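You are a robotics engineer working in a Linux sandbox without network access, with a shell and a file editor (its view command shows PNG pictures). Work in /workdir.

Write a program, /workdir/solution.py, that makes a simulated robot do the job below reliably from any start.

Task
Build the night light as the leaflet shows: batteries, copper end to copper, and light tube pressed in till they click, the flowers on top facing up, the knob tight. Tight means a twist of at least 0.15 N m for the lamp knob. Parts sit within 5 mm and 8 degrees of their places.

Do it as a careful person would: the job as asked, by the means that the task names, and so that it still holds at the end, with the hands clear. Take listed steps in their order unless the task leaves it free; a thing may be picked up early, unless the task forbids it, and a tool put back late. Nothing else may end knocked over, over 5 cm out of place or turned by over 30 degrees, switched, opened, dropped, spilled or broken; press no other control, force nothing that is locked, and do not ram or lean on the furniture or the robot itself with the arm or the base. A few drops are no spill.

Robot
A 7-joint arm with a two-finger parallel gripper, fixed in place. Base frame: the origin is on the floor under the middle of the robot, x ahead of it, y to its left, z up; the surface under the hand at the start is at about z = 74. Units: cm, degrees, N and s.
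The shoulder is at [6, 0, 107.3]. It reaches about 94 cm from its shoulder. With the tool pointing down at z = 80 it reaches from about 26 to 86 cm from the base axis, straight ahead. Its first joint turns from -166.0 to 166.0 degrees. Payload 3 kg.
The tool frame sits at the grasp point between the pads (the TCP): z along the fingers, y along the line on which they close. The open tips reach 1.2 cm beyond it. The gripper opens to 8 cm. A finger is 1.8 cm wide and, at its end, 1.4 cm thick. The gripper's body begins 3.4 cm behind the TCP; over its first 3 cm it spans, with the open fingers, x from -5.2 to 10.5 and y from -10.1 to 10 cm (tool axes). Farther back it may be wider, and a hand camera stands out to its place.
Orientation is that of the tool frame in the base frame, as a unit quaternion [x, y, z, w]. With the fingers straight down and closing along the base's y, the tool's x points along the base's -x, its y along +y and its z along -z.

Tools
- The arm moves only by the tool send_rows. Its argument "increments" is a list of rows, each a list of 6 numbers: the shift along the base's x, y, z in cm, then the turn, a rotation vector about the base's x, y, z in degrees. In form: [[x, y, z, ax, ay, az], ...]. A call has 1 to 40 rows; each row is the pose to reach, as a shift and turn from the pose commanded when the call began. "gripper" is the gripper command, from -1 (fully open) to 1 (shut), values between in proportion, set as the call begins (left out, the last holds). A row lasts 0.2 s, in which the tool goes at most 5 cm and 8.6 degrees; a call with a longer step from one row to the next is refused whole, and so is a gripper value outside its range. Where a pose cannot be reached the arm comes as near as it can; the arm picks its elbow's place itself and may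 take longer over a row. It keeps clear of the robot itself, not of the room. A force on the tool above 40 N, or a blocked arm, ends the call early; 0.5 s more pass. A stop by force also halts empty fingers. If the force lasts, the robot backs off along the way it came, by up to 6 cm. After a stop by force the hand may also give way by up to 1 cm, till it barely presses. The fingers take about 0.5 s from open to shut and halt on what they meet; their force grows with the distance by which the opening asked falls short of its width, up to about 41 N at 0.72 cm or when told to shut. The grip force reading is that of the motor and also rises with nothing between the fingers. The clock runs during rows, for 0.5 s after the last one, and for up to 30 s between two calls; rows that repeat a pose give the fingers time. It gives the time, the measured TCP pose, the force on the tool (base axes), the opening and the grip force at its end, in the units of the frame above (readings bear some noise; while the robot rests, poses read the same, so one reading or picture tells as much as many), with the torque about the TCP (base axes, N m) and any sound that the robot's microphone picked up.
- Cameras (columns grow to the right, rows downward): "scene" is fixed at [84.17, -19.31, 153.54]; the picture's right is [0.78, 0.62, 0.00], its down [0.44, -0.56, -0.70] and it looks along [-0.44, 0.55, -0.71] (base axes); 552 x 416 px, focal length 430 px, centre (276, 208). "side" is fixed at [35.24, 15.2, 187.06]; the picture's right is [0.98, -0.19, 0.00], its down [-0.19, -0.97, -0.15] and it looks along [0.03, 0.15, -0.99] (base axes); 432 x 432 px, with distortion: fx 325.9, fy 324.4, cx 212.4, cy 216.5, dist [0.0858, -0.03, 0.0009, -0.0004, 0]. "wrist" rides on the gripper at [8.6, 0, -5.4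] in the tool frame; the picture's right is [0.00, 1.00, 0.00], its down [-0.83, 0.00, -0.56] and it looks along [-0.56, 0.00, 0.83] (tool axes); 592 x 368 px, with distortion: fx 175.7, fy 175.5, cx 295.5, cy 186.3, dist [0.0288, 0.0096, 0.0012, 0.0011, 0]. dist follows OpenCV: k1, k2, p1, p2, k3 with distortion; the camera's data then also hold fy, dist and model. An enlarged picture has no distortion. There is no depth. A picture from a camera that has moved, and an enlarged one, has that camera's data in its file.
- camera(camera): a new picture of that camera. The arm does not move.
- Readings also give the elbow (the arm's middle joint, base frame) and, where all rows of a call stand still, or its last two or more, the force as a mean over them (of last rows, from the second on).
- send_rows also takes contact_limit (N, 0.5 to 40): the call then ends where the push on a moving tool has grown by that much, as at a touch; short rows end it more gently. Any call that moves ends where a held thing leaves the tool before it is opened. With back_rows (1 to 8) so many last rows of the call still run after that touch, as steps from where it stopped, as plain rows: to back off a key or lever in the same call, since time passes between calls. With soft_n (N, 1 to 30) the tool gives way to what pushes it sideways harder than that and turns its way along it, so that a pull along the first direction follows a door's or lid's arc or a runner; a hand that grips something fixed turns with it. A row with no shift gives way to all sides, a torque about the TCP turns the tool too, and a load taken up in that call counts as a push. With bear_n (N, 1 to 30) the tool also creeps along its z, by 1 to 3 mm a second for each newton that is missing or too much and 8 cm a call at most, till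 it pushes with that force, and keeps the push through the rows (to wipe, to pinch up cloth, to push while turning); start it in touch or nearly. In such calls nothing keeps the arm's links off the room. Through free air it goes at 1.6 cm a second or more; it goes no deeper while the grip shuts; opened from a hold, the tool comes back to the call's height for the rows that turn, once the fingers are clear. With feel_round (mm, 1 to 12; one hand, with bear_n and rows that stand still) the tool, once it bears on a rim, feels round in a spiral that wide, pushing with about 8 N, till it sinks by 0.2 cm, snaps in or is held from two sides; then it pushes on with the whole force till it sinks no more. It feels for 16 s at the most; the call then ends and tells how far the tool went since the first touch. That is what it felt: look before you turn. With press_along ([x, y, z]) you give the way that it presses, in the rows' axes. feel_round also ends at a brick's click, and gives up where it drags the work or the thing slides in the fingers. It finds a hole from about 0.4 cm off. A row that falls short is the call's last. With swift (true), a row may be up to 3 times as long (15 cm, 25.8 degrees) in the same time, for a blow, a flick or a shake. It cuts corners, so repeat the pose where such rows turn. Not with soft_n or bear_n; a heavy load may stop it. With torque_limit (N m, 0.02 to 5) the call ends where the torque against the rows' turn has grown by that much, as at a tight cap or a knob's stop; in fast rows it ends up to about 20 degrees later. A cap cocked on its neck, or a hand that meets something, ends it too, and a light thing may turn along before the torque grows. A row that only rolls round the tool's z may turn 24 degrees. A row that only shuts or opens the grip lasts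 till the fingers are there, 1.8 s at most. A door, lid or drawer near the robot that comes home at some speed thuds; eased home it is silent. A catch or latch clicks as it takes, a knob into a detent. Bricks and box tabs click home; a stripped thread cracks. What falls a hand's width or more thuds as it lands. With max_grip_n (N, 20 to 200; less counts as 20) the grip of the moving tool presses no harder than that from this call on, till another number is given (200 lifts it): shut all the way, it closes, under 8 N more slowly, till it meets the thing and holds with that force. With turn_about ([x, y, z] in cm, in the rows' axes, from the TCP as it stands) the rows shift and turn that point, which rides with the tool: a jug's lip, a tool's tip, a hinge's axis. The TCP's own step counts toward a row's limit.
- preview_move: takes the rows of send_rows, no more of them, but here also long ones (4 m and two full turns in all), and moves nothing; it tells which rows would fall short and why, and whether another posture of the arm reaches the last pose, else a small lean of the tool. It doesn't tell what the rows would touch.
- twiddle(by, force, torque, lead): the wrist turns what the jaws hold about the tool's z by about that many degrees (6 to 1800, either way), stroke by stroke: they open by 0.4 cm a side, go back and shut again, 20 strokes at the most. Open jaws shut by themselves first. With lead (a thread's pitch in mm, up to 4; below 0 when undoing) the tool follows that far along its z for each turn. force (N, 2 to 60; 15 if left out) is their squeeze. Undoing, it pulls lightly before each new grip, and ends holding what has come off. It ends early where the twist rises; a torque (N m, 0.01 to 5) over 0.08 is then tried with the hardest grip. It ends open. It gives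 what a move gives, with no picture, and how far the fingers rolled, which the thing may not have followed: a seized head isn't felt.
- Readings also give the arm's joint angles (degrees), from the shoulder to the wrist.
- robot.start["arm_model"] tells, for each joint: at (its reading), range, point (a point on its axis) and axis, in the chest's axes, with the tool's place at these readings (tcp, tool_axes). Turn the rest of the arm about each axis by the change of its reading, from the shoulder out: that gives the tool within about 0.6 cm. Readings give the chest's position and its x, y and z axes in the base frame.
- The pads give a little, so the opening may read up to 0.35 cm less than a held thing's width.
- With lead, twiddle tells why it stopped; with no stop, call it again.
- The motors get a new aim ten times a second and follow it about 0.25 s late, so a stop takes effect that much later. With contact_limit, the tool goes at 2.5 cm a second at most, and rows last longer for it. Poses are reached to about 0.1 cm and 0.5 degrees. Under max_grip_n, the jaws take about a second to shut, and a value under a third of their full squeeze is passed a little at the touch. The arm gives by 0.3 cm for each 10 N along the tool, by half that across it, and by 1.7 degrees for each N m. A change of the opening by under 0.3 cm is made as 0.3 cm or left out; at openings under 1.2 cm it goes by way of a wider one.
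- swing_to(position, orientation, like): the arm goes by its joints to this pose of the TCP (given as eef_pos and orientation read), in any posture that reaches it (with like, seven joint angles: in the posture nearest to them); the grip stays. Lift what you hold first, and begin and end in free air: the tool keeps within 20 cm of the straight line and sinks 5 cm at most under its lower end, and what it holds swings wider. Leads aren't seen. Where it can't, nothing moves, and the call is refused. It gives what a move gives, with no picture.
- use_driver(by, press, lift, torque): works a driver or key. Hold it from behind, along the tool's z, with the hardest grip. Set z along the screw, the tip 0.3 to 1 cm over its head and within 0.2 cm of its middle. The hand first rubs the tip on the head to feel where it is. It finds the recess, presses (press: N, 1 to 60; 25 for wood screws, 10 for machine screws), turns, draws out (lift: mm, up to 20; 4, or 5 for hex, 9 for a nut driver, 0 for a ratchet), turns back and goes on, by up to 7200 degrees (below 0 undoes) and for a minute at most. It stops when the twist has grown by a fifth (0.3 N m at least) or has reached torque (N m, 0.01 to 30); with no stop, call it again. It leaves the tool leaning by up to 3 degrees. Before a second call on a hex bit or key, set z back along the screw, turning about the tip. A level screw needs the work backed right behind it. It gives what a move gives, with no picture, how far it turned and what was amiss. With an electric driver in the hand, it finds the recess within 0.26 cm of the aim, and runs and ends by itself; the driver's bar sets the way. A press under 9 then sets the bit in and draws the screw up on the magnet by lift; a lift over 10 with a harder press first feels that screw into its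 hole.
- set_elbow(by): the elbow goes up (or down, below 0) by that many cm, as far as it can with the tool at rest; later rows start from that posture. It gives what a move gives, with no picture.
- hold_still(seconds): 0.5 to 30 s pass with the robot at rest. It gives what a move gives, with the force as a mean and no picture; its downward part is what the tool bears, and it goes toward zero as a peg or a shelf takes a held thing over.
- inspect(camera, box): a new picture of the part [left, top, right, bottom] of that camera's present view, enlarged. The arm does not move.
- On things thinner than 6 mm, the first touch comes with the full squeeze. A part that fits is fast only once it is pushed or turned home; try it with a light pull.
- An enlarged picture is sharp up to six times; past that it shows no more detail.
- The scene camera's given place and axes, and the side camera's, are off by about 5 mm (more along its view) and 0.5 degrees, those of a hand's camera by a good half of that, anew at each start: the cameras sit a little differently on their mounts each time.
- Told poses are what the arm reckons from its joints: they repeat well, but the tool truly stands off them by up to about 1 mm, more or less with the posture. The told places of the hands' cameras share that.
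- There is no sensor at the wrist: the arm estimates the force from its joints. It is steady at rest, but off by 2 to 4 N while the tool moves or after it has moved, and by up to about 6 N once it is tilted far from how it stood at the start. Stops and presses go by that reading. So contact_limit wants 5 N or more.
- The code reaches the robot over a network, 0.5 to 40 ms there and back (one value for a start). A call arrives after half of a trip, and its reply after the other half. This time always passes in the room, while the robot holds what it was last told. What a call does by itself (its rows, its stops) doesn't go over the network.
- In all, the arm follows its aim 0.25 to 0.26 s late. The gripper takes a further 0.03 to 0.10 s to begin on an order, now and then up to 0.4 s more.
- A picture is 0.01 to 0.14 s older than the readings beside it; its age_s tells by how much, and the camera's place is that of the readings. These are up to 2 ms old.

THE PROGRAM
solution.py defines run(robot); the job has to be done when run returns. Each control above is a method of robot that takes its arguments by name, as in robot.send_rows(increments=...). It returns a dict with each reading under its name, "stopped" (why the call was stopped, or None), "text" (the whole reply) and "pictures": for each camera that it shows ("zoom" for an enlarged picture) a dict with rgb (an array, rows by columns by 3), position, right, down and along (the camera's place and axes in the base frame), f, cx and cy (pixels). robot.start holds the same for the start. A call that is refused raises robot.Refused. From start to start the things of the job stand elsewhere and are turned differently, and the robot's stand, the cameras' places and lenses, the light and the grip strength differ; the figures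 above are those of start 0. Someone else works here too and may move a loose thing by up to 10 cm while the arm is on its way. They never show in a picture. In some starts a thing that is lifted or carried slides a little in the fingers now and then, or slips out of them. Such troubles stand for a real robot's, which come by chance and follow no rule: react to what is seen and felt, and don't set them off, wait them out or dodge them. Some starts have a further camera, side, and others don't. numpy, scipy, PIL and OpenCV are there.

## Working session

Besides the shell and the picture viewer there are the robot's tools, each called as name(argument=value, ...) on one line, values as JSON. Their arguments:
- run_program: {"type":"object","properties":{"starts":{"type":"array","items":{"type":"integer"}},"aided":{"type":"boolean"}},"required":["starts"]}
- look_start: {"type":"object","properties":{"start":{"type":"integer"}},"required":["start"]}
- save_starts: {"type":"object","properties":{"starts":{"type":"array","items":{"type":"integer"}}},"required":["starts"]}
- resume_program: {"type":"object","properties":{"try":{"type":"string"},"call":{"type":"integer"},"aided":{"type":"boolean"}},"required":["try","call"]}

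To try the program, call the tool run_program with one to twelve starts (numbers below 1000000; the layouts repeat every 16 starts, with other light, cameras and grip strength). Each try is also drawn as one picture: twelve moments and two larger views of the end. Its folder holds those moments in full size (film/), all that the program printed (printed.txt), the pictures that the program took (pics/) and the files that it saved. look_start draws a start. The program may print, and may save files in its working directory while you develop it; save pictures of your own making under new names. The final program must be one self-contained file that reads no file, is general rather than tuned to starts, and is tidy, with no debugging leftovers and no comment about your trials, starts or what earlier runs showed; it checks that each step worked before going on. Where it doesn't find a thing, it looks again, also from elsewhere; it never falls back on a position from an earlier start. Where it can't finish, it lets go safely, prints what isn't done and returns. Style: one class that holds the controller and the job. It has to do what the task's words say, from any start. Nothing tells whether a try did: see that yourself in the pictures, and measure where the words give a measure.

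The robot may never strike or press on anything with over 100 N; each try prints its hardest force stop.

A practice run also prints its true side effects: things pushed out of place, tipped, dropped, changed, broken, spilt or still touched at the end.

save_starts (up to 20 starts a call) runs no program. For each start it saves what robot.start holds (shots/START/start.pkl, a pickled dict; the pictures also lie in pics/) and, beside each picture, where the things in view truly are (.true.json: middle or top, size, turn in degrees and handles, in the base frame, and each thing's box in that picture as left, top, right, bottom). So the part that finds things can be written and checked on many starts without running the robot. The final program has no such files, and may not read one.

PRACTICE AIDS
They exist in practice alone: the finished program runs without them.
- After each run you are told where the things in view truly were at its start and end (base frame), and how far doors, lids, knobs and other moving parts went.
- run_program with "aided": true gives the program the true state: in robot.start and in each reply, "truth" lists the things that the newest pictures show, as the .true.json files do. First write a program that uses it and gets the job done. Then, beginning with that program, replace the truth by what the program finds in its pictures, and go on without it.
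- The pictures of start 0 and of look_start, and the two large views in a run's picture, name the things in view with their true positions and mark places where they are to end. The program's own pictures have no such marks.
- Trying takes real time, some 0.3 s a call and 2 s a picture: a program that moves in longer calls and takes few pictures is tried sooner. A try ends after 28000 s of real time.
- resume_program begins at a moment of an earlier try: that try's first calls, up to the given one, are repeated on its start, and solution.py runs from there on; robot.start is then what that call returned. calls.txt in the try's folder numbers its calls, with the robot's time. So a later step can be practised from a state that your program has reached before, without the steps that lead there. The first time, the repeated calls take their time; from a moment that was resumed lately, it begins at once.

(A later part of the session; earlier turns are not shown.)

```bash
cd /workdir; cat src/a_head.py src/b_parts.py
```

```text
"""Builds the night light: batteries, cover, light tube, five rings and discs, washer, knob.

Every part is found by its colour, measured by fitting its outline in enlarged pictures of the
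hand's camera, measured once more in the hand, and checked in its place before the next is fetched.
Lengths are cm, angles degrees, poses 4 x 4 matrices; a part's z is its axis of revolution.
"""
from contextlib import suppress
from itertools import chain, islice, product
from types import SimpleNamespace

import cv2
import numpy as np
from scipy.spatial.distance import cdist
from scipy.spatial.transform import Rotation

X, Y, Z = np.eye(3)
inv = np.linalg.inv

TABLE, MAT = 74.0, 74.8
SURE, PLAIN = 0.4, 0.62     # how sure a fit has to be to count, and to leave no doubt
KNOB_TORQUE = 0.25
STIFFNESS = 25.0            # of the arm, N per cm


# ---------------------------------------------------------------- geometry

def unit(v):
    v = np.asarray(v, float)
    return v / np.maximum(np.linalg.norm(v, axis=-1, keepdims=True), 1e-12)


def norm(v):
    return float(np.linalg.norm(v))


def angle(a, b):
    return float(np.degrees(np.arccos(np.clip(unit(a) @ unit(b), -1, 1))))


def heading(v):
    return float(np.degrees(np.arctan2(v[1], v[0])))


def turn(axis, degrees):
    return cv2.Rodrigues(unit(axis) * np.radians(degrees))[0]


def turn_onto(a, b):
    """The least rotation that takes the direction a to b."""
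    axis = np.cross(a, b)
    if norm(axis) < 1e-9:
        axis = np.cross(a, X if abs(unit(a)[0]) < 0.9 else Y)
    return turn(axis, angle(a, b))


def pose(rotation=None, place=(0, 0, 0)):
    T = np.eye(4)
    if rotation is not None:
        T[:3, :3] = rotation
    T[:3, 3] = place
    return T


def shifted(T, by):
    return pose(T[:3, :3], T[:3, 3] + by)


def nudged(T, x):
    """T shifted by x[:3] and turned by the rotation vector x[3:] (radians), in its own axes."""
    return T @ pose(cv2.Rodrigues(np.asarray(x[3:], float))[0], x[:3])


def carry(T, points):
    return np.asarray(points, float) @ T[:3, :3].T + T[:3, 3]


def circle(radius, height, count):
    a = np.linspace(0, 2 * np.pi, count, endpoint=False)
    return np.c_[radius * np.cos(a), radius * np.sin(a), np.full(count, height)]


def lattice(*sides):
    return np.array(list(product(*sides)), float)


def lines(segments, gap):
    """Points and tangents along straight edges."""
    runs = [np.linspace(a, b, int(norm(b - a) / gap) + 2) for a, b in np.array(segments, float)]
    return np.vstack(runs), np.vstack([np.tile(unit(run[1] - run[0]), (len(run), 1)) for run in runs])


def frame(y, z, place):
    """The pose with these y and z axes."""
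    return pose(np.column_stack([np.cross(y, z), y, z]), place)


def apart(A, B):
    """How far two poses are apart: the distance and the angle."""
    return norm(A[:3, 3] - B[:3, 3]), np.degrees(norm(cv2.Rodrigues(A[:3, :3] @ B[:3, :3].T)[0]))


def pointing_down(yaw):
    """The tool's axes with the fingers down and the hand's camera looking toward yaw."""
    return turn(Z, yaw) @ np.diag([-1.0, 1.0, -1.0])


# ---------------------------------------------------------------- the parts and the hand

def solid(*profile):
    """A solid of revolution. Corners are (radius, height, shows as a line), outer side going up."""
    corners = np.array(profile, float)
    rh = corners[:, :2]
    along = np.roll(rh, -1, axis=0) - rh
    low, high, radius = rh[:, 1].min(), rh[:, 1].max(), rh[:, 0].max()
    section = np.zeros((int((high - low) * 50) + 5, int(radius * 50) + 5), np.uint8)
    cv2.fillPoly(section, [np.round((rh - (0, low)) * 50 + (0, 2)).astype(np.int32)], 1)
    skin = [circle(r, h, max(1, int(9 * r))) for a, d in zip(rh, along)
            for r, h in a + np.outer(np.arange(0, 1, 0.7 / max(norm(d), 0.7)), d)]
    return SimpleNamespace(rh=rh, lined=corners[:, 2] > 0, normals=unit(np.c_[along[:, 1], -along[:, 0]]),
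                           low=low, high=high, radius=radius, skin=np.vstack(skin),
                           section=cv2.erode(section, np.ones((5, 5), np.uint8)))


RING = solid((0.85, -0.9, 1), (1.4, -0.88, 1), (1.4, 0.88, 1), (0.85, 0.9, 1), (0.75, 0.8, 1), (0.75, -0.8, 1))
BATTERY = solid((0, -2.5, 0), (0.7, -2.48, 1), (0.7, 0.9, 1), (0.7, 2.36, 1), (0, 2.38, 0))
COVER = solid((1.1, 0, 0), (5.9, 0, 0), (5.9, 2.1, 0), (5.83, 2.26, 0), (5.6, 2.36, 0), (1.8, 2.7, 0),
              (1.79, 3.82, 1), (1.1, 3.84, 1))
TUBE = solid((0, -12.4, 0), (0.5, -12.4, 0), (0.5, -11.2, 0), (1.3, -11.2, 0), (1.3, -11.0, 1), (0.7, -11.0, 1),
             (0.7, -1.7, 1), (0.7, -0.5, 0), (0.38, 0, 1), (0, 0, 0))
DISC = solid((0.75, -0.06, 1), (6.0, -0.06, 1), (6.0, 0.06, 1), (0.75, 0.06, 1))
WASHER = solid((0.8, -0.1, 1), (1.5, -0.1, 1), (1.5, 0.1, 1), (0.8, 0.1, 1))
KNOB = solid((0.7, -1.0, 1), (1.39, -1.0, 1), (1.39, 0.85, 0), (1.3, 0.95, 1), (0, 0.95, 0), (0, 0.6, 0), (0.7, 0.6, 0))
FOOT = solid((0, 0, 0), (6.1, 0, 0), (6.1, 1.55, 0), (1.05, 1.6, 0), (1.05, 5.48, 1), (0.7, 5.5, 1), (0.53, 5.33, 1),
             (0.53, 4.2, 0), (0, 4.2, 0))

CLIP_EDGES = [((s * xa, ya, 1.8), (s * xb, yb, 1.8)) for s in (-1, 1) for xa, ya, xb, yb in (
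    (2.25, -2.7, 2.25, 2.7), (4.35, -2.7, 4.35, 2.7), (2.35, -2.82, 4.25, -2.82), (2.35, 2.82, 4.25, 2.82))]


def lies(level, *tilts):
    """Ways to lie, each a rotation and the level of the coloured spot; tilts are (degrees, directions)."""
    return [(turn(Z, 360 * k / count) @ turn(Y, tilt), level) for tilt, count in tilts for k in range(count)]


def band(radius, *heights):
    return np.vstack([circle(radius, h, 10) for h in heights])


def kind(shape, colours, radius, anchor, ways, patches, **rest):
    """A kind of part. It is spotted as a patch of these colours and radius, round the height anchor on its axis.

    patches are points that must show certain colours; a disc's back has the colour back. It may be off its ways to
    lie by tilt and spin. The pads take it at the height grip, where it is width wide, and reach depth beyond.
    two_faced parts fit either way up; one that slides lies free on the table.
    """
    return SimpleNamespace(**{**dict(shape=shape, colours=colours, radius=radius, anchor=anchor * Z, ways=ways,
                                     patches=patches, segments=(), tilt=10, spin=0.01, grip=0.0, depth=0.6,
                                     width=2 * shape.radius, two_faced=False, slides=False, back=None), **rest})


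RING_COLOURS = ("red", "orange", "yellow", "green", "blue")
KINDS = {
    "foot": kind(FOOT, "black", 5.8, 1.6, [(turn(Z, a), 75.6) for a in range(0, 360, 8)],
                 [(circle(5.4, 1.6, 24), "black"), (lattice((-3.6, -3, 3, 3.6), (-2.2, -1, 0, 1, 2.2), (1.8,)), "grey azure"),
                  (lattice((-3.3, 3.3), (3.3, 3.55, 3.8), (1.6,)), "red copper")],
                 segments=CLIP_EDGES, tilt=0.01, spin=6),
    "battery": kind(BATTERY, "azure", 0.9, -0.8, lies(75.4, (90, 24)),
                    [(band(0.3, -2, -1.2, -0.4, 0.3), "azure"), (band(0.3, 1.4, 2), "copper")], depth=0.25, slides=True),
    "cover": kind(COVER, "white", 5.6, 2.0, lies(76.7, (0, 1), (7, 4)), [(band(4, 2.3), "grey"), (band(5.3, 1.2), "grey")],
                  tilt=5, grip=3.3, depth=0.5, width=3.55),
    "tube": kind(TUBE, "brass", 0.8, -0.9, lies(86.6, (0, 1)) + lies(75.5, (93, 36)),
                 [(band(0.3, -0.5, -1.2), "brass copper"), (band(0.3, -3, -5, -7, -9), "grey")], tilt=3, grip=-3.1, width=1.4),
    "washer": kind(WASHER, "red", 1.4, 0, lies(75.9, (0, 1)) + lies(74.9, (0, 1)) + lies(75.4, (30, 4)),
                   [(circle(1.15, 0, 20), "red")], tilt=6, depth=0.45, two_faced=True),
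    "knob": kind(KNOB, "black", 1.4, 0, lies(75.7, (0, 1), (24, 4), (90, 6)), [(band(1.0, -0.6, 0.6), "black")],
                 grip=0.1, slides=True),
    "disc": kind(DISC, "red", 5.5, 0, lies(74.9, (0, 1), (10, 6)), [(band(5, 0), "red"), (band(2.5, 0), "red")],
                 tilt=4, depth=3.3, two_faced=True),
    "flower disc": kind(DISC, "black violet green", 5.5, 0, lies(74.9, (0, 1), (10, 6)),
                        [(band(5.5, 0), "black violet green")], tilt=4, depth=2.1, back="red"),
    **{f"{colour} ring": kind(RING, colour, 1.4, 0, lies(75.5, (0, 1), (24, 5), (90, 5)),
                              [(band(1.1, -0.6, 0.6), colour)], two_faced=True, slides=True) for colour in RING_COLOURS}}


def step(name, kind, height, rest=0.0):
    """A step of the leaflet: the part's place is at height over the foot's bottom; it first comes to rest above that."""
    return SimpleNamespace(name=name, sort=kind, kind=KINDS[kind], height=height, rest=rest)


STEPS = [step("first battery", "battery", 2.58, 0.8), step("second battery", "battery", 2.58, 0.8),
         step("cover", "cover", 1.6), step("tube", "tube", 16.75, 0.1),
         *(part for k, colour in enumerate(RING_COLOURS) for part in (
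             step(f"{colour} ring", f"{colour} ring", 6.66 + 1.92 * k),
             step(f"mirror disc {k + 1}", "disc", 7.62 + 1.92 * k) if k < 4 else step("flower disc", "flower disc", 15.3))),
         step("washer", "washer", 15.46), step("knob", "knob", 16.58, 0.8)]
STEP = {part.name: part for part in STEPS}
DISCS = [part.name for part in STEPS if part.kind.shape is DISC]


def lamp_kind(count):
    """The lamp as it shows after that many steps: its top wide part and what stands on that."""
    if count < 3:
        return KINDS["foot"]
    wide = max(i for i in range(count) if STEPS[i].kind.shape.radius > 5)
    base, top = STEPS[wide].kind, STEPS[wide].height + STEPS[wide].kind.shape.high
    if base.shape is COVER:
        profile = [(0, 0, 0), (6.1, 0, 0), (6.1, 1.55, 0)] + [(r, h + 1.6, r < 1.795) for r, h in COVER.rh[1:-1]]
    else:
        profile = [(0, top - 0.12, 0), (6, top - 0.12, 0), (6, top, 1)]
    for part in STEPS[wide + 1:count]:
        radius, height = (1.3, 5.75) if part.sort == "tube" else (part.kind.shape.radius, part.height + part.kind.shape.high)
        profile, top = profile + [(radius, top, 1), (radius, height, 1)], height
    if count == 3:
        profile += [(1.05, 5.45, 1), (1.05, 5.5, 1), (0.7, 5.5, 1), (0.53, 5.33, 1), (0.53, 4.2, 0), (0, 4.2, 0)]
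    elif top < 16:
        profile += [(0.7, top, 1), (0.7, max(15.05, top + 0.01), 1), (0.7, 16.25, 0), (0.38, 16.75, 1), (0, 16.75, 0)]
    else:
        profile += [(0, top, 0)]
    anchor = STEPS[wide].height + base.anchor[2]
    return kind(solid(*profile), base.colours, base.radius, anchor, lies(TABLE + anchor, (0, 1)),
                [(points + STEPS[wide].height * Z, colours) for points, colours in base.patches], tilt=0.01)


# The leaflet's board: its frame has its origin amid the lower edge, y up the page and z toward the reader.
LEAFLET = np.array([(-21, 0, -0.5), (21, 32.3, 0)])
LEAFLET_LEAN = turn(X, 55)
DISC_LEVEL, DISC_SPACING = 81.2, 5.6

# The hand's camera in the tool frame, as it is told; the true one is measured against the pads.
MOUNT = pose(np.array([[0, -0.8269, -0.5624], [1, 0, 0], [0, -0.5624, 0.8269]]), (8.6, 0, -5.43))

PAD_EDGES = [((0.875, 4.948, -0.5), (0.875, 4.948, 0.65)), ((0.875, 5.435, -0.5), (0.875, 5.435, 0.65)),
             ((0.8, 4.82, -0.63), (-0.7, 4.82, -0.63)), ((0.875, 4.85, 0.927), (0.875, 4.1, 0.907)),
             ((-0.875, 4.75, -0.605), (-0.875, 4.1, -0.605))]

FINGER = [((-0.9, 0, -0.6), (0.9, 1.47, 1.2)), ((-1.0, 0.9, -1.0), (1.0, 1.72, -0.6)),
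          ((-1.05, 0.9, -1.5), (1.05, 2.1, -1.0)), ((-1.2, 1.2, -3.4), (1.2, 2.7, -1.5))]
BODY = [((-2.2, -10.2, -6), (2.2, 10.2, -3.4)), ((-3.2, -10.3, -11.5), (3.2, 10.3, -6)),
        ((-5.4, -1.8, -8.5), (-3, 1.8, -4.5)), ((-4.6, -9.3, -16), (4.6, 10, -11)),
        ((3, -0.7, -10), (8, 0.7, -6.3)), ((7, -1.5, -8.6), (10.8, 1.5, -4.8))]


def bounds(shape):
    return np.array([(-shape.radius, -shape.radius, shape.low), (shape.radius, shape.radius, shape.high)])


def hand_boxes(width):
    """Boxes (low corner, high corner) in the tool frame: eight for the fingers, then the body's."""
    right = np.array(FINGER, float) + (0, width / 2, 0)
    left = np.sort(right * (1, -1, 1), axis=1)
    return np.concatenate([right, left, BODY])
```

```bash
cd /workdir; cat src/e_arm.py src/f_plan.py
```

```text
# ---------------------------------------------------------------- the arm

def arm_of(start):
    model = start["arm_model"]
    chest = pose(np.transpose(start["chest axes"]), start["chest position"])
    axes = Rotation.from_matrix(np.transpose(model["tool_axes"])).as_matrix()
    return SimpleNamespace(at=np.array(model["at"]), range=np.array(model["range"]), points=carry(chest, model["point"]),
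                           axes=unit(np.array(model["axis"]) @ chest[:3, :3].T), tool=chest @ pose(axes, model["tcp"]))


def arm_at(arm, joints):
    """The tool's pose at these joint angles, and a point and the direction of each joint's axis."""
    turns = Rotation.from_rotvec(arm.axes * np.radians(joints - arm.at)[:, None]).as_matrix()
    R, t, points, axes = np.eye(3), np.zeros(3), np.zeros((7, 3)), np.zeros((7, 3))
    for i, step in enumerate(turns):
        points[i], axes[i] = R @ arm.points[i] + t, R @ arm.axes[i]
        R = R @ step
        t = points[i] - R @ arm.points[i]
    return pose(R, t) @ arm.tool, points, axes


def in_reach(arm, goal):
    """Whether the arm is long enough for the tool to have this pose."""
    shoulder, elbow, wrist = carry(inv(goal), arm.points[0]), arm.points[3], carry(inv(arm.tool), arm.points[5])
    length = norm(elbow - arm.points[0]) + norm(elbow - arm.points[5])
    return np.hypot(norm(shoulder[:2]) - norm(wrist[:2]), shoulder[2] - wrist[2]) < length - 0.6


def joints_for(arm, goal, joints=None):
    """Joint angles that reach goal with the elbow up and well within their ranges, or None."""
    if not in_reach(arm, goal):
        return None
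    low, high = arm.range[:, 0] + 6, arm.range[:, 1] - 6
    low[3], high[3] = 42, min(high[3], 162)
    fresh = joints is None
    if fresh:
        bearing = heading(goal[:3, 3] - 20 * goal[:3, 2] - arm.points[0])
        sideways = goal[:3, 2] @ turn(Z, bearing)[:, 1]
        joints = np.array([bearing, 25, 0, 105, 90 * sideways, 50 + 25 * abs(sideways), 0])
        T = arm_at(arm, joints)[0]
        across = turn_onto(T[:3, 2], goal[:3, 2]) @ T[:3, :2]
        joints[6] = (heading(goal[:3, 0] @ across) - low[6] + 22) % 360 + low[6] - 22
    joints = np.clip(joints, low, high)
    for _ in range(30):
        T, points, axes = arm_at(arm, joints)
        miss = np.r_[(goal[:3, 3] - T[:3, 3]) / 30, cv2.Rodrigues(goal[:3, :3] @ T[:3, :3].T)[0][:, 0]]
        if norm(miss) < 1e-3:
            return joints
        J = np.vstack([np.cross(axes, T[:3, 3] - points).T / 30, axes.T])
        free = np.where((joints <= low) | (joints >= high), 0.02, 1.0) * (1, 1, 0.15, 1, 1, 1, 1)
        step = free * (J.T @ np.linalg.solve((J * free) @ J.T + 1e-4 * np.eye(6), miss))
        joints = np.clip(joints + np.degrees(step) / max(1, 2.5 * norm(step)), low, high)
    return None


def arm_balls(arm, joints):
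    """Middles and radii of balls that cover the forearm and the wrist."""
    tool, points, axes = arm_at(arm, joints)
    elbow, wrist, forearm, side = points[3], points[5], axes[4], axes[5]
    links = [(elbow, wrist, 6.0), (wrist + 7.5 * side, wrist + 4 * side - 18 * forearm, 5.7),
             (wrist, carry(tool, -21 * Z), 5.7), (carry(tool, -25 * Z), carry(tool, -13 * Z), 5.2)]
    return np.vstack([np.c_[np.linspace(a, b, 6), np.full(6, radius)] for a, b, radius in links])


def strain(arm, joints):
    """How awkward a posture is: elbow aside, arm stretched, or a joint near its end."""
    spare = np.minimum(joints - arm.range[:, 0], arm.range[:, 1] - joints)
    return abs(joints[2]) / 20 + max(0, 62 - joints[3]) / 15 + np.maximum(0, 25 - spare).sum() / 15


# ---------------------------------------------------------------- room to move

def box_gap(points, T, boxes):
    """The least distance (5 at most) from the points to boxes that stand in the frame T; below 0 within them."""
    local = (points - T[:3, 3]) @ T[:3, :3]
    local = local[np.all((local > boxes[:, 0].min(0) - 5) & (local < boxes[:, 1].max(0) + 5), axis=1)]
    out = np.maximum(boxes[:, :1] - local, local - boxes[:, 1:])
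    clear = np.maximum(out, 0)
    gap = np.sqrt(np.einsum("ijk,ijk->ij", clear, clear).min(initial=25))
    return float(gap if gap > 0 else out.max(-1).min())


def part_gap(points, T, shape):
    """The least distance from the points to the cylinder round a part."""
    x, y, z = carry(inv(T), points).T
    beyond = np.maximum(np.maximum(shape.low - z, z - shape.high), 0)
    return float(np.hypot(np.maximum(np.hypot(x, y) - shape.radius, 0), beyond).min(initial=5))


def arm_gap(points, arm, joints):
    balls = arm_balls(arm, joints)
    return float(min((cdist(points, balls[:, :3]) - balls[:, 3]).min(initial=5), (balls[:, 2] - balls[:, 3]).min() - MAT))


def lowest(T, boxes):
    return float(T[2, 3] + (boxes * T[2, :3]).min(1).sum(1).min())


def within(points, place, distance):
    return points[np.linalg.norm(points - place, axis=1) < distance]


def hidden(points, tool, place, margin=1.6):
    """Whether some of the points stand between the hand's camera and the place."""
    way = (tool @ MOUNT)[:3, 3] - place
    along = (points - place) @ unit(way)
    aside = np.linalg.norm(points - place - along[:, None] * unit(way), axis=1)
    return bool(np.any((along > 1.5) & (along < norm(way)) & (aside < margin)))


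def backed(tool, by):
    return shifted(tool, -by * tool[:3, 2])


def span(kind, in_hand):
    """How far the part keeps the pads apart, held by its faces or by its sides."""
    return kind.shape.high - kind.shape.low if abs(in_hand[1, 2]) > 0.7 else kind.width


def squared(kind, in_hand):
    """The part's pose in the tool frame once the pads have squared it and drawn it to their middle."""
    middle = carry(in_hand, kind.grip * Z)
    axis = np.sign(in_hand[1, 2]) * Y if abs(in_hand[1, 2]) > 0.7 else unit(in_hand[:3, 2] * (1, 0, 1))
    R = turn_onto(in_hand[:3, 2], axis) @ in_hand[:3, :3]
    return pose(R, middle * (1, 0, 1) - R @ (kind.grip * Z))


def grip_depth(kind):
    """How far beyond the TCP the gripped point of the part's axis lies."""
    return (kind.shape.radius if kind.shape is DISC else 0) + 1.2 - kind.depth


JITTERS = np.random.default_rng(0).uniform((-0.25, -0.15, -0.3, -0.05, -0.05, -0.09), (0.25, 0.15, 0, 0.05, 0.05, 0.09), (300, 6))


def grasps(kind, T):
    """Ways to take the part from above, the plainest first: how awkward each is, the tool's pose and its opening.

    In the awkward ones the closing pads tip the part a little, or push it to their middle.
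    """
    axis, middle, ways = T[:3, 2], carry(T, kind.grip * Z), []
    if kind.shape is DISC or kind.shape is BATTERY:
        level = unit(axis * (1, 1, 1 if kind.shape is DISC else 0.5))
        ways += [(abs(pitch) / 15, y, turn(y, pitch) @ unit(y * y[2] - Z)) for y in (level, -level) for pitch in range(-48, 49, 6)]
    if kind.shape is not DISC:
        up = axis if axis[2] > 0 else -axis
        across = unit(np.cross(up, Z)) if up[2] < 0.99 else T[:3, 0]
        for spin in range(0, 360, 10):
            y = turn(up, spin) @ across
            for pitch in range(-135, 136, 5):
                z = turn(y, pitch) @ -up
                if z[2] < -0.65:
                    ways.append((min(abs(pitch), angle(z, -Z) + 10) / 15 + 0.4 * (pitch % 10 + spin % 20 > 0), y, z))
    radius = kind.shape.radius if kind.shape is DISC else 0
    variants = list(product((0, -7, 7, -14, 14), (0, -2, 2)[:1 + 2 * kind.slides], (1.8, 0.8)))
    extras = [abs(roll) / 4 + 1.2 * abs(aside) + 0.8 * (spare < 1) for roll, aside, spare in variants]
    costs = np.add.outer([way[0] for way in ways], extras)
    for i, k in zip(*np.unravel_index(np.argsort(costs, axis=None), costs.shape)):
        (_, y, z), (roll, aside, spare) = ways[i], variants[k]
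        tool, pivot = frame(y, z, middle + aside * y - grip_depth(kind) * z), middle - radius * Z
        R = turn(tool[:3, 0], roll)
        tool = pose(R, pivot - R @ pivot) @ tool
        opening = span(kind, inv(tool) @ T) + 2 * abs(aside) + (4 * radius + 2) * np.sin(np.radians(abs(roll))) + spare
        if opening <= 8 and tool[2, 2] < -0.65:
            yield costs[i, k], tool, max(1.3, opening)


def berth(seats, entry, **rest):
    """Where a part may be put: poses that are all the same to it, and heights above them.

    At entry the part comes level with what stands round, at mouth it may meet a rim, and at rest it comes to rest.
    From highest down it may be let go, and if it sticks below enough it is in. The tool's z rises by steepest at most.
    The part may have to be held by_faces, and aside from the berth for the camera to see that.
    """
    return SimpleNamespace(**{**dict(seats=seats, entry=entry, mouth=entry, rest=0.0, highest=0.3, enough=0.0,
                                     steepest=0.3, by_faces=False, aside=0.0), **rest})


def overlooking(berth, tool):
    """The pose from which the berth is measured before the part goes in with the tool at that pose."""
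    return shifted(tool, (berth.entry + 5) * Z - berth.aside * unit(tool[:3, 0] * (1, 1, 0)))


def spun(T, two_faced=False, step=10):
    return [T @ pose(turn(Z, spin) @ turn(X, flip)) for flip in (0, 180)[:1 + two_faced] for spin in range(0, 360, step)]


def berth_in_lamp(part, lamp, built):
    """The part's place in the lamp; built are the poses of the parts that are there already."""
    if part.sort == "battery":
        clips = [side for side in (-1, 1) if not (built and built[0][0, 3] * side > 0)]
        seats = [T for side in clips for T in spun(lamp @ pose(turn(X, -90), (3.3 * side, 0, part.height)), step=5)]
        return berth(seats, 3.6, mouth=1.6, rest=part.rest, highest=part.rest, steepest=-0.9, by_faces=True)
    seats = spun(lamp @ pose(None, part.height * Z), part.kind.two_faced)
    entry = (5.5 if len(built) < 4 else 16.75) - part.kind.shape.low - part.height
    if len(built) < 4 or part.rest:
        return berth(seats, entry, rest=part.rest, highest=part.rest, aside=7.0 * (part.sort == "cover"))
    return berth(seats, entry, highest=entry - 0.45, enough=entry - 1.2)


def berth_at_home(kind, home):
    """The slot, stand or peg that a part came in. A disc may reach its bottom early, having slid in the fingers."""
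    seats = spun(home, kind.two_faced, 4)
    if kind.shape is DISC:
        return berth(seats, 1.6 + kind.depth, enough=kind.depth, steepest=-0.6)
    return berth(seats, 1.4, highest=0.6, enough=0.6)


def berth_on_table(kind, place, tilt):
    """A free place on the table, with the part's axis tilted from the upright by that much."""
    ways = [turn(Z, yaw) @ turn(Y, tilt) for yaw in range(0, 360, 45 if tilt else 360)]
    height = TABLE - (kind.shape.skin @ ways[0][2]).min()
    return berth([T for R in ways for T in spun(pose(R, [*place[:2], height]), kind.two_faced, 15)], 2.0, mouth=0.0, enough=0.8, steepest=-0.6)
```

```bash
cd /workdir; sed -n 1,420p src/g_job.py
```

```text
# ---------------------------------------------------------------- the job

class NightLight:
    """The controller and the job. A step that goes wrong raises RuntimeError and is begun again."""

    def __init__(self, robot):
        self.robot, self.reading, self.arm = robot, robot.start, arm_of(robot.start)
        self.fix, self.gain, self.bias, self.lens = np.eye(4), np.ones(3), np.zeros(3), None
        self.lamp = self.leaflet = self.slots = None
        self.loose, self.last_seen = {}, {}     # parts that wait: their poses, and where they last were
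        self.built = []                         # poses of the parts in the lamp, in the foot's frame
        self.homes, self.holders = {}, {}       # poses of parts in their stands and slots, and points on those
        self.held = self.in_hand = None         # the step whose part is held, and its pose in the tool frame
        self.taken_at = self.taken_from = None  # the tool's pose when it took that part, and the part's
        self.put_at = self.seat = None          # the same where it is put in the lamp
        self.clicked, self.misses = False, []   # whether that part has clicked home; grasps that did not work

    # ------------------------------------------------------------ moving

    @property
    def tool(self):
        return pose(Rotation.from_quat(self.reading["orientation"]).as_matrix(), self.reading["eef_pos"] + self.bias)

    @property
    def joints(self):
        return np.array(self.reading["joint angles"])

    def call(self, control, **arguments):
        """Works a control and notes a click or a lost part. Returns why the call was stopped, if it was."""
        self.reading = getattr(self.robot, control)(**arguments)
        stopped = self.reading["stopped"] or ""
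        self.clicked |= any(sound in str(self.reading.get("heard", "")) for sound in ("snap", "click"))
        if self.held and ("left the tool" in stopped or self.reading["width"] < 0.6 * span(self.held.kind, self.in_hand) - 0.1):
            self.last_seen[self.held.name], self.held = self.tool @ self.in_hand, None
            raise RuntimeError("it slipped out of the fingers")
        return stopped

    def move(self, goal, stride=4.0, touch=None):
        """Goes straight to goal. With touch (N) it stops at a contact, and tells whether it met none."""
        shift = goal[:3, 3] - self.tool[:3, 3]
        spin = np.degrees(cv2.Rodrigues(goal[:3, :3] @ self.tool[:3, :3].T)[0][:, 0])
        count = min(40, int(max(norm(shift) / stride, norm(spin) / 7)) + 1)
        rows = np.outer(np.arange(1, count + 1) / count, np.r_[shift, spin]).tolist()
        stopped = self.call("send_rows", increments=rows, **({"contact_limit": touch} if touch else {}))
        if stopped and not touch:
            raise RuntimeError(f"the arm was stopped ({stopped})")
        return not stopped

    def settle(self, goal):
        """Goes to goal and takes out what the arm falls short."""
        for _ in range(2):
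            self.move(goal, 2.0)
            distance, degrees = apart(self.tool, goal)
            if distance < 0.1 and degrees < 0.6:
                return
        if distance > 0.25 or degrees > 1.5:
            raise RuntimeError("the hand does not get where it should")

    def push(self, rest):
        """How much harder the tool presses down than when the force read rest."""
        return self.reading["force"][2] - rest

    def ease_off(self, rest):
        self.call("send_rows", increments=[[0, 0, max(0, self.push(rest)) / STIFFNESS, 0, 0, 0]])

    def open(self, width):
        self.held = None
        self.call("send_rows", increments=[[0] * 6], gripper=float(np.clip(1 - width / 4, -1, 1)))

    def shut(self, force):
        self.call("send_rows", increments=[[0] * 6], gripper=1.0, max_grip_n=force)

    def swing(self, joints, splits=3):
        """Goes to a posture by the joints, in legs that stay near a straight line. Tells whether there was a way."""
        path = np.array([arm_at(self.arm, q)[0][:3, 3] for q in np.linspace(self.joints, joints, 9)])
        bent = (np.linalg.norm(path - np.linspace(path[0], path[-1], 9), axis=1).max() > 12
                or path[:, 2].min() < path[[0, -1], 2].min() - 3)
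        if not (bent and splits):
            goal = arm_at(self.arm, joints)[0]
            with suppress(self.robot.Refused):
                stopped = self.call("swing_to", position=goal[:3, 3].tolist(), like=joints.tolist(),
                                    orientation=Rotation.from_matrix(goal[:3, :3]).as_quat().tolist())
                if stopped:
                    raise RuntimeError(f"the arm was stopped ({stopped})")
                return True
        return splits > 0 and self.swing((self.joints + joints) / 2, splits - 1) and self.swing(joints, splits - 1)

    def obstacles(self, but=None):
        """Points on all that is known to stand on the table."""
        clouds = [np.zeros((0, 3)), *self.holders.values()]
        clouds += [carry(T, STEP[name].kind.shape.skin) for name, T in self.loose.items() if name != but]
        if self.lamp is not None:
            clouds.append(carry(self.lamp, FOOT.skin))
            clouds += [carry(self.lamp @ T, part.kind.shape.skin) for part, T in zip(STEPS, self.built)]
        if self.seat is not None and not self.held:
            clouds.append(carry(self.seat, STEPS[len(self.built)].kind.shape.skin))
        if self.leaflet is not None:
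            clouds.append(carry(self.leaflet, lattice(np.linspace(-22.5, 22.5, 36), np.linspace(0, 33.5, 27), (0.7,))))
        return np.vstack(clouds)

    def summit(self, T, radius):
        """The height of the tallest thing within radius of the upright through T."""
        points = self.obstacles()
        return points[np.linalg.norm((points - T[:3, 3])[:, :2], axis=1) < radius, 2].max(initial=MAT + 2)

    def room(self, points, joints):
        """The least room round the arm, the hand and what it holds, in this posture."""
        tool, boxes = arm_at(self.arm, joints)[0], hand_boxes(self.reading["width"])
        gaps = [box_gap(points, tool, boxes), arm_gap(points, self.arm, joints), lowest(tool, boxes) - MAT - 2]
        if self.held:
            T, shape = tool @ self.in_hand, self.held.kind.shape
            gaps += [part_gap(points, T, shape), carry(T, shape.skin)[:, 2].min() - MAT - 2]
        return min(gaps)

    def is_clear(self, points, start, end, widening):
        """Whether the way by the joints has 3 cm of room, or near its ends about as much as they have."""
        length = apart(arm_at(self.arm, start)[0], arm_at(self.arm, end)[0])[0] + np.abs(end - start).max() / 4
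        first, last = self.room(points, start), self.room(points, end)
        for s in np.linspace(0, 1, int(length / 2.5) + 3)[1:-1]:
            needed = min(3, 0.7 * first + widening * length * s, 0.7 * last + widening * length * (1 - s))
            if self.room(points, start + s * (end - start)) < needed - 0.05:
                return False
        return True

    def reach(self, goal):
        """Goes to goal by the joints, rising first and coming down last as far as is needed. Tells whether it could."""
        joints, points = joints_for(self.arm, goal), self.obstacles()
        if joints is None:
            return False
        ends = []
        for q in (self.joints, joints):
            T = arm_at(self.arm, q)[0]
            inward = unit((self.arm.points[0] - T[:3, 3]) * (1, 1, 0))
            lifts = [(up + back, joints_for(self.arm, shifted(T, up * Z + back * inward), q))
                     for up, back in ((6, 0), (12, 0), (6, 5), (12, 8), (18, 4), (18, 16), (24, 24)) if T[2, 3] + up < 122]
            ends.append([(0, q)] + [(cost + 5, via) for cost, via in lifts
                                    if via is not None and self.is_clear(points, q, via, 0)])
        for (rise, first), (sink, last) in sorted(product(*ends), key=lambda pair: pair[0][0] + pair[1][0]):
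            if self.is_clear(points, first, last, 0.25):
                return all(self.swing(q) for q in [first] * (rise > 0) + [last] + [joints] * (sink > 0))
        return False

    def travel(self, goal):
        if not self.reach(goal):
            raise RuntimeError("there is no clear way for the arm")

    def go(self, goal):
        """Goes to goal in a straight line if it is near, else by the joints."""
        distance, degrees = apart(self.tool, goal)
        if distance < 7 and degrees < 22:
            self.move(goal, 2.0)
        else:
            self.travel(goal)

    # ------------------------------------------------------------ looking

    def look(self, place=None, half=None):
        """A view from the hand's camera, whole or enlarged to half (cm) round a place."""
        if place is None:
            picture = self.robot.camera(camera="wrist")["pictures"]["wrist"]
            self.lens = make_view(picture, self.fix, self.gain)
        else:
            self.lens.pose = self.tool @ MOUNT @ self.fix
            reach = self.lens.size / 2 * np.clip(2 * half * pixels_per_cm(self.lens, place) / self.lens.size[1], 1 / 6, 0.9)
            middle = np.clip(project(self.lens, place), reach, self.lens.size - reach)
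            picture = self.robot.inspect(camera="wrist", box=[*(middle - reach), *(middle + reach)])["pictures"]["zoom"]
        view = make_view(picture, self.fix, self.gain)
        tool = view.told @ inv(MOUNT)
        self.bias = tool[:3, 3] - self.reading["eef_pos"]
        view.screens.append((tool, hand_boxes(self.reading["width"])[:10]))
        if self.leaflet is not None:
            view.screens.append((self.leaflet, [LEAFLET + [(-1.5, 1, 0), (1.5, 2, 0)]]))
        return view

    def station(self, bearing, radius=50, yaw=0, lean=0):
        """A pose high over the table from which the hand's camera overlooks that bearing; the tool leans outward."""
        R = turn(Z, bearing) @ turn(Y, -lean) @ pointing_down(yaw)
        return pose(R, self.arm.points[0] * (1, 1, 0) + turn(Z, bearing) @ (radius, 0, 108))

    def bearing(self, T):
        return heading(T[:3, 3] - self.arm.points[0])

    def visit(self, goals):
        """Goes to each of the goals that the arm can get to, and yields there."""
        return (goal for goal in goals if self.reach(goal))

    def tour(self, bearing, offsets=(-28, 28, 0, -42, 42)):
        return self.visit(self.station(bearing + offset) for offset in offsets)

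    def viewpoints(self, place, distance):
        """Poses from which the hand's camera has a free view of the place, from different sides."""
        points, bearing = self.obstacles(), heading(place - self.arm.points[0])
        for yaw in (0, 45, -45, 90, -90, 135, -135):
            R = pointing_down(bearing + yaw)
            for far in (distance, distance + 8, distance + 16):
                goal = pose(R, place - R @ carry(MOUNT, far * Z))
                joints = joints_for(self.arm, goal)
                if joints is not None and self.room(points, joints) > 3 and not hidden(points, goal, place + Z):
                    yield goal
                    break

    def calibrate(self, bearing):
        """Measures the colour cast of the hand's camera, and its true place against the open pads."""
        self.open(8)
        for _ in self.tour(bearing, (0, -15, 15, -30)):
            self.fix, self.gain = np.eye(4), colour_gain(self.robot.camera(camera="wrist")["pictures"]["wrist"])
            self.look()
            self.fix, sure = camera_fix(self.look(carry(self.tool, 0.2 * Z), 4.1))
            if sure > 0.7:
                return
        raise RuntimeError("the hand's camera does not show the pads clearly")

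    def candidates(self, view, kind, middle, half):
        """Spots in the view that may be a part of this kind, leaving out what shows of the known parts."""
        known = [(T, STEP[name].kind.shape) for name, T in self.loose.items()]
        if self.lamp is not None:
            known += [(self.lamp, FOOT), *((self.lamp @ T, part.kind.shape) for part, T in zip(STEPS, self.built))]
        eye, levels = view.pose[:3, 3], {}
        for _, level in kind.ways:
            levels.setdefault(round(level / 4), level)
        return [spot for level in levels.values()
                for spot in spots(view, np.r_[middle[:2], level], half, kind.colours, kind.radius)
                if all(part_gap(spot + np.outer(np.arange(0, 20, 0.1), unit(eye - spot)), T, shape) > 0.08 for T, shape in known)]

    def spot(self, wide, kind, half=45):
        """The pose of a part of this kind that shows within half (cm) of the wide view's middle, or None."""
        found = [(None, SURE + 0.1)]
        for rough in self.candidates(wide, kind, at_height(wide, wide.centre - (0, 20), MAT), half):
            view = self.look(rough, 2.5 + 0.6 * max(2 * kind.shape.radius, 1.6 * (kind.shape.high - kind.shape.low)))
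            found += [recognise(view, kind, spot) for spot in spots(view, rough, 3 * kind.radius + 3, kind.colours, kind.radius)
                      if norm(spot - rough) < 1 + kind.radius]
            if max(sure for _, sure in found) > PLAIN:
                break
        return max(found, key=lambda f: f[1])[0]

    def remember(self, name, T):
        """Notes a part's pose; one that stands nearly upright is upright."""
        kind = STEP[name].kind
        if kind.two_faced and kind.shape is not DISC and T[2, 2] < 0:
            T = T @ pose(turn(X, 180))
        if angle(T[:3, 2], Z) < kind.tilt / 2:
            T = pose(turn_onto(T[:3, 2], Z) @ T[:3, :3], T[:3, 3])
        self.loose[name] = self.last_seen[name] = T
        if name in ("tube", "washer"):
            self.holders.setdefault(name, circle(1.6 if name == "tube" else 0.6, 0, 12) + (*T[:2, 3], 76.2 if name == "tube" else 75.0))
        if name in self.holders and angle(T[:3, 2], self.homes.get(name, T)[:3, 2]) < 4 and apart(T, self.homes.get(name, T))[0] < 1.5:
            self.homes[name] = T

    def spot_parts(self, names, half=45):
        wide = self.look()
        for name in names:
            T = self.spot(wide, STEP[name].kind, half)
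            if T is not None:
                self.remember(name, T)

    def find_lamp(self, bearing):
        kind, before = lamp_kind(len(self.built)), self.lamp
        for _ in self.tour(bearing, (0, -15, 15, -35, 35)):
            self.lamp = None
            T = self.spot(self.look(), kind)
            self.lamp = before if T is None else T
            if T is not None:
                return
        raise RuntimeError("the lamp's foot is not to be seen")

    def find_discs(self):
        """Looks for the rack from the present station and measures it from in front. Tells whether it did."""
        rack, cover = find_rack(self.look(), self.lamp[:3, 3] - self.arm.points[0])
        if cover < 0.35:
            return False
        for _ in self.visit(self.viewpoints(rack[:3, 3], 38)):
            view = self.look(rack[:3, 3] - 2 * rack[:3, 2], 19)
            rough = find_rack(view, -rack[:3, 2])[0]
            starts = [nudged(T, [x, 0, z, 0, 0, 0]) for T in (rack, rough) if T is not None for x in (-1, 1) for z in (-1, 0, 1)]
            spread = [1.5, 0.1, 1.5, 0.1, 6, 0.01]
            T = best_fit([view], rack_edges, starts, spread, 1.0)[0]
            T, sure = best_fit([view], rack_edges, [T @ pose(None, k * DISC_SPACING * Z) for k in (-1, 0, 1)], spread, 0.6)
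            if sure > PLAIN:
                self.slots = rack_discs(T)
                for name, disc in zip(DISCS, self.slots):
                    self.holders[name] = carry(disc, lattice(np.linspace(-5, 5, 15), (-4.4,), (-1, 0, 1)))
                    self.remember(name, disc)
                return True
        return False

    def survey(self):
        """Finds the foot, the leaflet and the parts, beginning where the fixed camera looks at the table.

        Small parts that do not show yet are sought in their turn.
        """
        scene, base = make_view(self.robot.start["pictures"]["scene"], np.eye(4), 1), self.arm.points[0] * (1, 1, 0)
        bearing = heading(at_height(scene, scene.centre, TABLE) - base)
        self.calibrate(bearing)
        self.find_lamp(bearing)
        bearing, boards = self.bearing(self.lamp), []
        for _ in self.tour(bearing, (0, 12, -12)):
            boards.append(find_leaflet(self.look(), self.lamp[:3, 3] - base))
            self.leaflet = shifted(max(boards, key=lambda board: board[1])[0], base)
            if boards[-1][1] > 0.7:
                break
        if not (self.slots or any(self.find_discs() for _ in self.tour(bearing))):
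            raise RuntimeError("the discs are not to be seen")
        for _ in self.tour(bearing):
            self.spot_parts([part.name for part in STEPS if part.name not in self.loose], 34)
            if len(self.loose) == len(STEPS):
                break
        for name in ("tube", "red ring"):
            if name not in self.loose:
                self.search(name)

    def search(self, name):
        """Looks for a part in its holder, round where it last was, then from all the stations."""
        if name in self.homes:
            for _ in islice(self.visit(self.viewpoints(self.homes[name][:3, 3], 26)), 2):
                self.loose[name] = self.homes[name]
                if self.remeasure(name, True):
                    return
        if name in self.last_seen:
            place = np.r_[self.last_seen[name][:2, 3], MAT]
            for _ in islice(self.visit(self.viewpoints(place, 34)), 3):
                self.spot_parts([name], 24)
                if name in self.loose:
                    return
        stances = ((50, 0, 0), (78, 180, 25), (66, 0, 0), (56, 80, 0), (64, -90, 0))
        for _ in self.visit(self.station(self.bearing(self.lamp) + offset, *stance) for stance in stances for offset in (-35, 0, 30)):
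            self.spot_parts([name])
            if name in self.loose:
                return
        raise RuntimeError("it is not to be seen")

    def remeasure(self, name, afresh):
        """Measures a loose part from where the hand is; afresh, it may also lie another way or a little aside."""
        kind, T = STEP[name].kind, self.loose.pop(name)
        shape = kind.shape
        middle, size = carry(T, (shape.low + shape.high) / 2 * Z), max(shape.radius, (shape.high - shape.low) / 2)
        view = self.look(middle, size + (2.5 if afresh else 1.2))
        found = [measure([view], kind, [T], 0.6 if afresh else 0.25)]
        if afresh and shape is DISC:
            if found[0][1] < PLAIN:
                found.append(measure([view], kind, list(leaning(T)), 0.8))
        elif afresh:
            found += [recognise(view, kind, spot) for spot in self.candidates(view, kind, middle, 4 + 2 * size)[:2]]
        T, sure = max(found, key=lambda f: f[1])
        if sure > SURE:
            self.remember(name, T)
        return sure > SURE

    def measure_lamp(self):
        """Measures the lamp from where the hand is, and tells whether it stands about where it stood."""
        kind = lamp_kind(len(self.built))
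        view = self.look(carry(self.lamp, (kind.anchor[2] + kind.shape.high) / 2 * Z), 7.0)
        if self.held and self.held.kind.shape is not DISC:
            view.screens.append((self.tool @ self.in_hand, [bounds(self.held.kind.shape)]))
        upright = pose(turn(Z, heading(self.lamp[:3, 0])), [*self.lamp[:2, 3], TABLE])
        T, sure = best_fit([view], edges_of(kind.shape, segments=kind.segments), [upright],
                           [0.4, 0.4, 0.1, kind.tilt, kind.tilt, kind.spin], 0.5)
        if sure > SURE:
            self.lamp = T
        return sure > SURE

    def measure_held(self):
        """Measures how the part sits in the fingers. Returns how far that is from what was thought, or None."""
        before, tool, shape = self.in_hand, self.tool, self.held.kind.shape
        if shape is DISC:
            ends = [rim_tangent(before[:3, 3], side) for side in (-1, 1)]
            found = [rim_overshoot(self.look(carry(tool, end), 2.6), tool, end, out) for end, out in ends]
            T = None if None in found else shifted(before, np.linalg.lstsq([out for _, out in ends], found, rcond=1e-3)[0])
            if T is None or T[2, 3] > 5.55:     # farther out, the pads hide one end of the rim
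                return None
            self.in_hand = T
        else:
            middle, size = carry(before, (shape.low + shape.high) / 2 * Z), max(shape.radius, (shape.high - shape.low) / 2)
            view = self.look(carry(tool, middle), size + 1.3)
            tool, edges, spread = view.told @ inv(MOUNT), edges_of(shape, before), [0.3, 0.1, 0.3, 1.5, 6, 2]
            T, sure = best_fit([view], edges, [tool], spread, 0.3)
            if sure < 0.7:
                spins = [(0, a, 0) for a in (-16, -5, 5, 16)]
                if shape is BATTERY and abs(before[1, 2]) > 0.7:    # held by its ends, it may sit askew
                    spins, spread = lattice((-6, 6), (0,), (-6, 6)), [0.3, 0.1, 0.3, 6, 0.1, 6]
                starts = [nudged(tool, [x, 0, z, *np.radians(spin)]) for x, z, spin in product((-0.8, 0, 0.8), (0, 0.6, 1.2), spins)]
                T, sure = max((T, sure), best_fit([view], edges, starts, spread, 0.5), key=lambda f: f[1])
            if sure < SURE:
                return None
            self.in_hand = inv(tool) @ T @ before
        return max(norm(carry(self.in_hand, h * Z) - carry(before, h * Z)) for h in (shape.low, shape.high))

    # ------------------------------------------------------------ planning

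    def plan_placing(self, part, in_hand, berth, near=None):
        """How to put the part in a berth, or None: its seat, the tool's pose there, and how far above that to let go.

        Of the seats it takes an easy one for the arm, or one that keeps the tool near the pose near.
        """
        def fits(T):
            return (lowest(T, boxes[8:]) > MAT + 0.5 and box_gap(within(nearby, T[:3, 3], 9), T, boxes[:8]) > 0.1
                    and box_gap(nearby, T, boxes[8:]) > 0.6)

        points, boxes = self.obstacles(part.name), hand_boxes(span(part.kind, in_hand) + 1.1)
        nearby, outward = within(points, berth.seats[0][:3, 3], 32), turn(Z, self.bearing(berth.seats[0]))
        options, best = [], None
        for seat, tool in zip(berth.seats, np.array(berth.seats) @ inv(in_hand)):
            if tool[2, 2] > berth.steepest or (berth.by_faces and abs(in_hand[1, 2]) < 0.7):
                continue
            if near is not None:
                cost = apart(tool, near)[1] / 10 + norm((tool - near)[:2, 3]) / 3
            elif part.sort == "battery":
                cost = angle(tool[:3, 2], -Z) / 5
            elif tool[2, 2] < -0.6:
                cost = angle(tool[:3, 2] - 0.3 * tool[:3, 0], outward @ (0.3, 0, -1)) / 15
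            else:
                cost = angle(tool[:3, 2], outward @ turn(Z, 55)[:, 0]) / 25
            options.append((cost, seat, tool))
        for cost, seat, tool in sorted(options, key=lambda option: option[0]):
            if best and cost > best.cost:
                break
            over = overlooking(berth, tool)
            if not (all(fits(shifted(tool, rise * Z)) for rise in (berth.highest, berth.entry + 1))
                    and fits(over) and part_gap(nearby, over @ in_hand, part.kind.shape) > 1):
```

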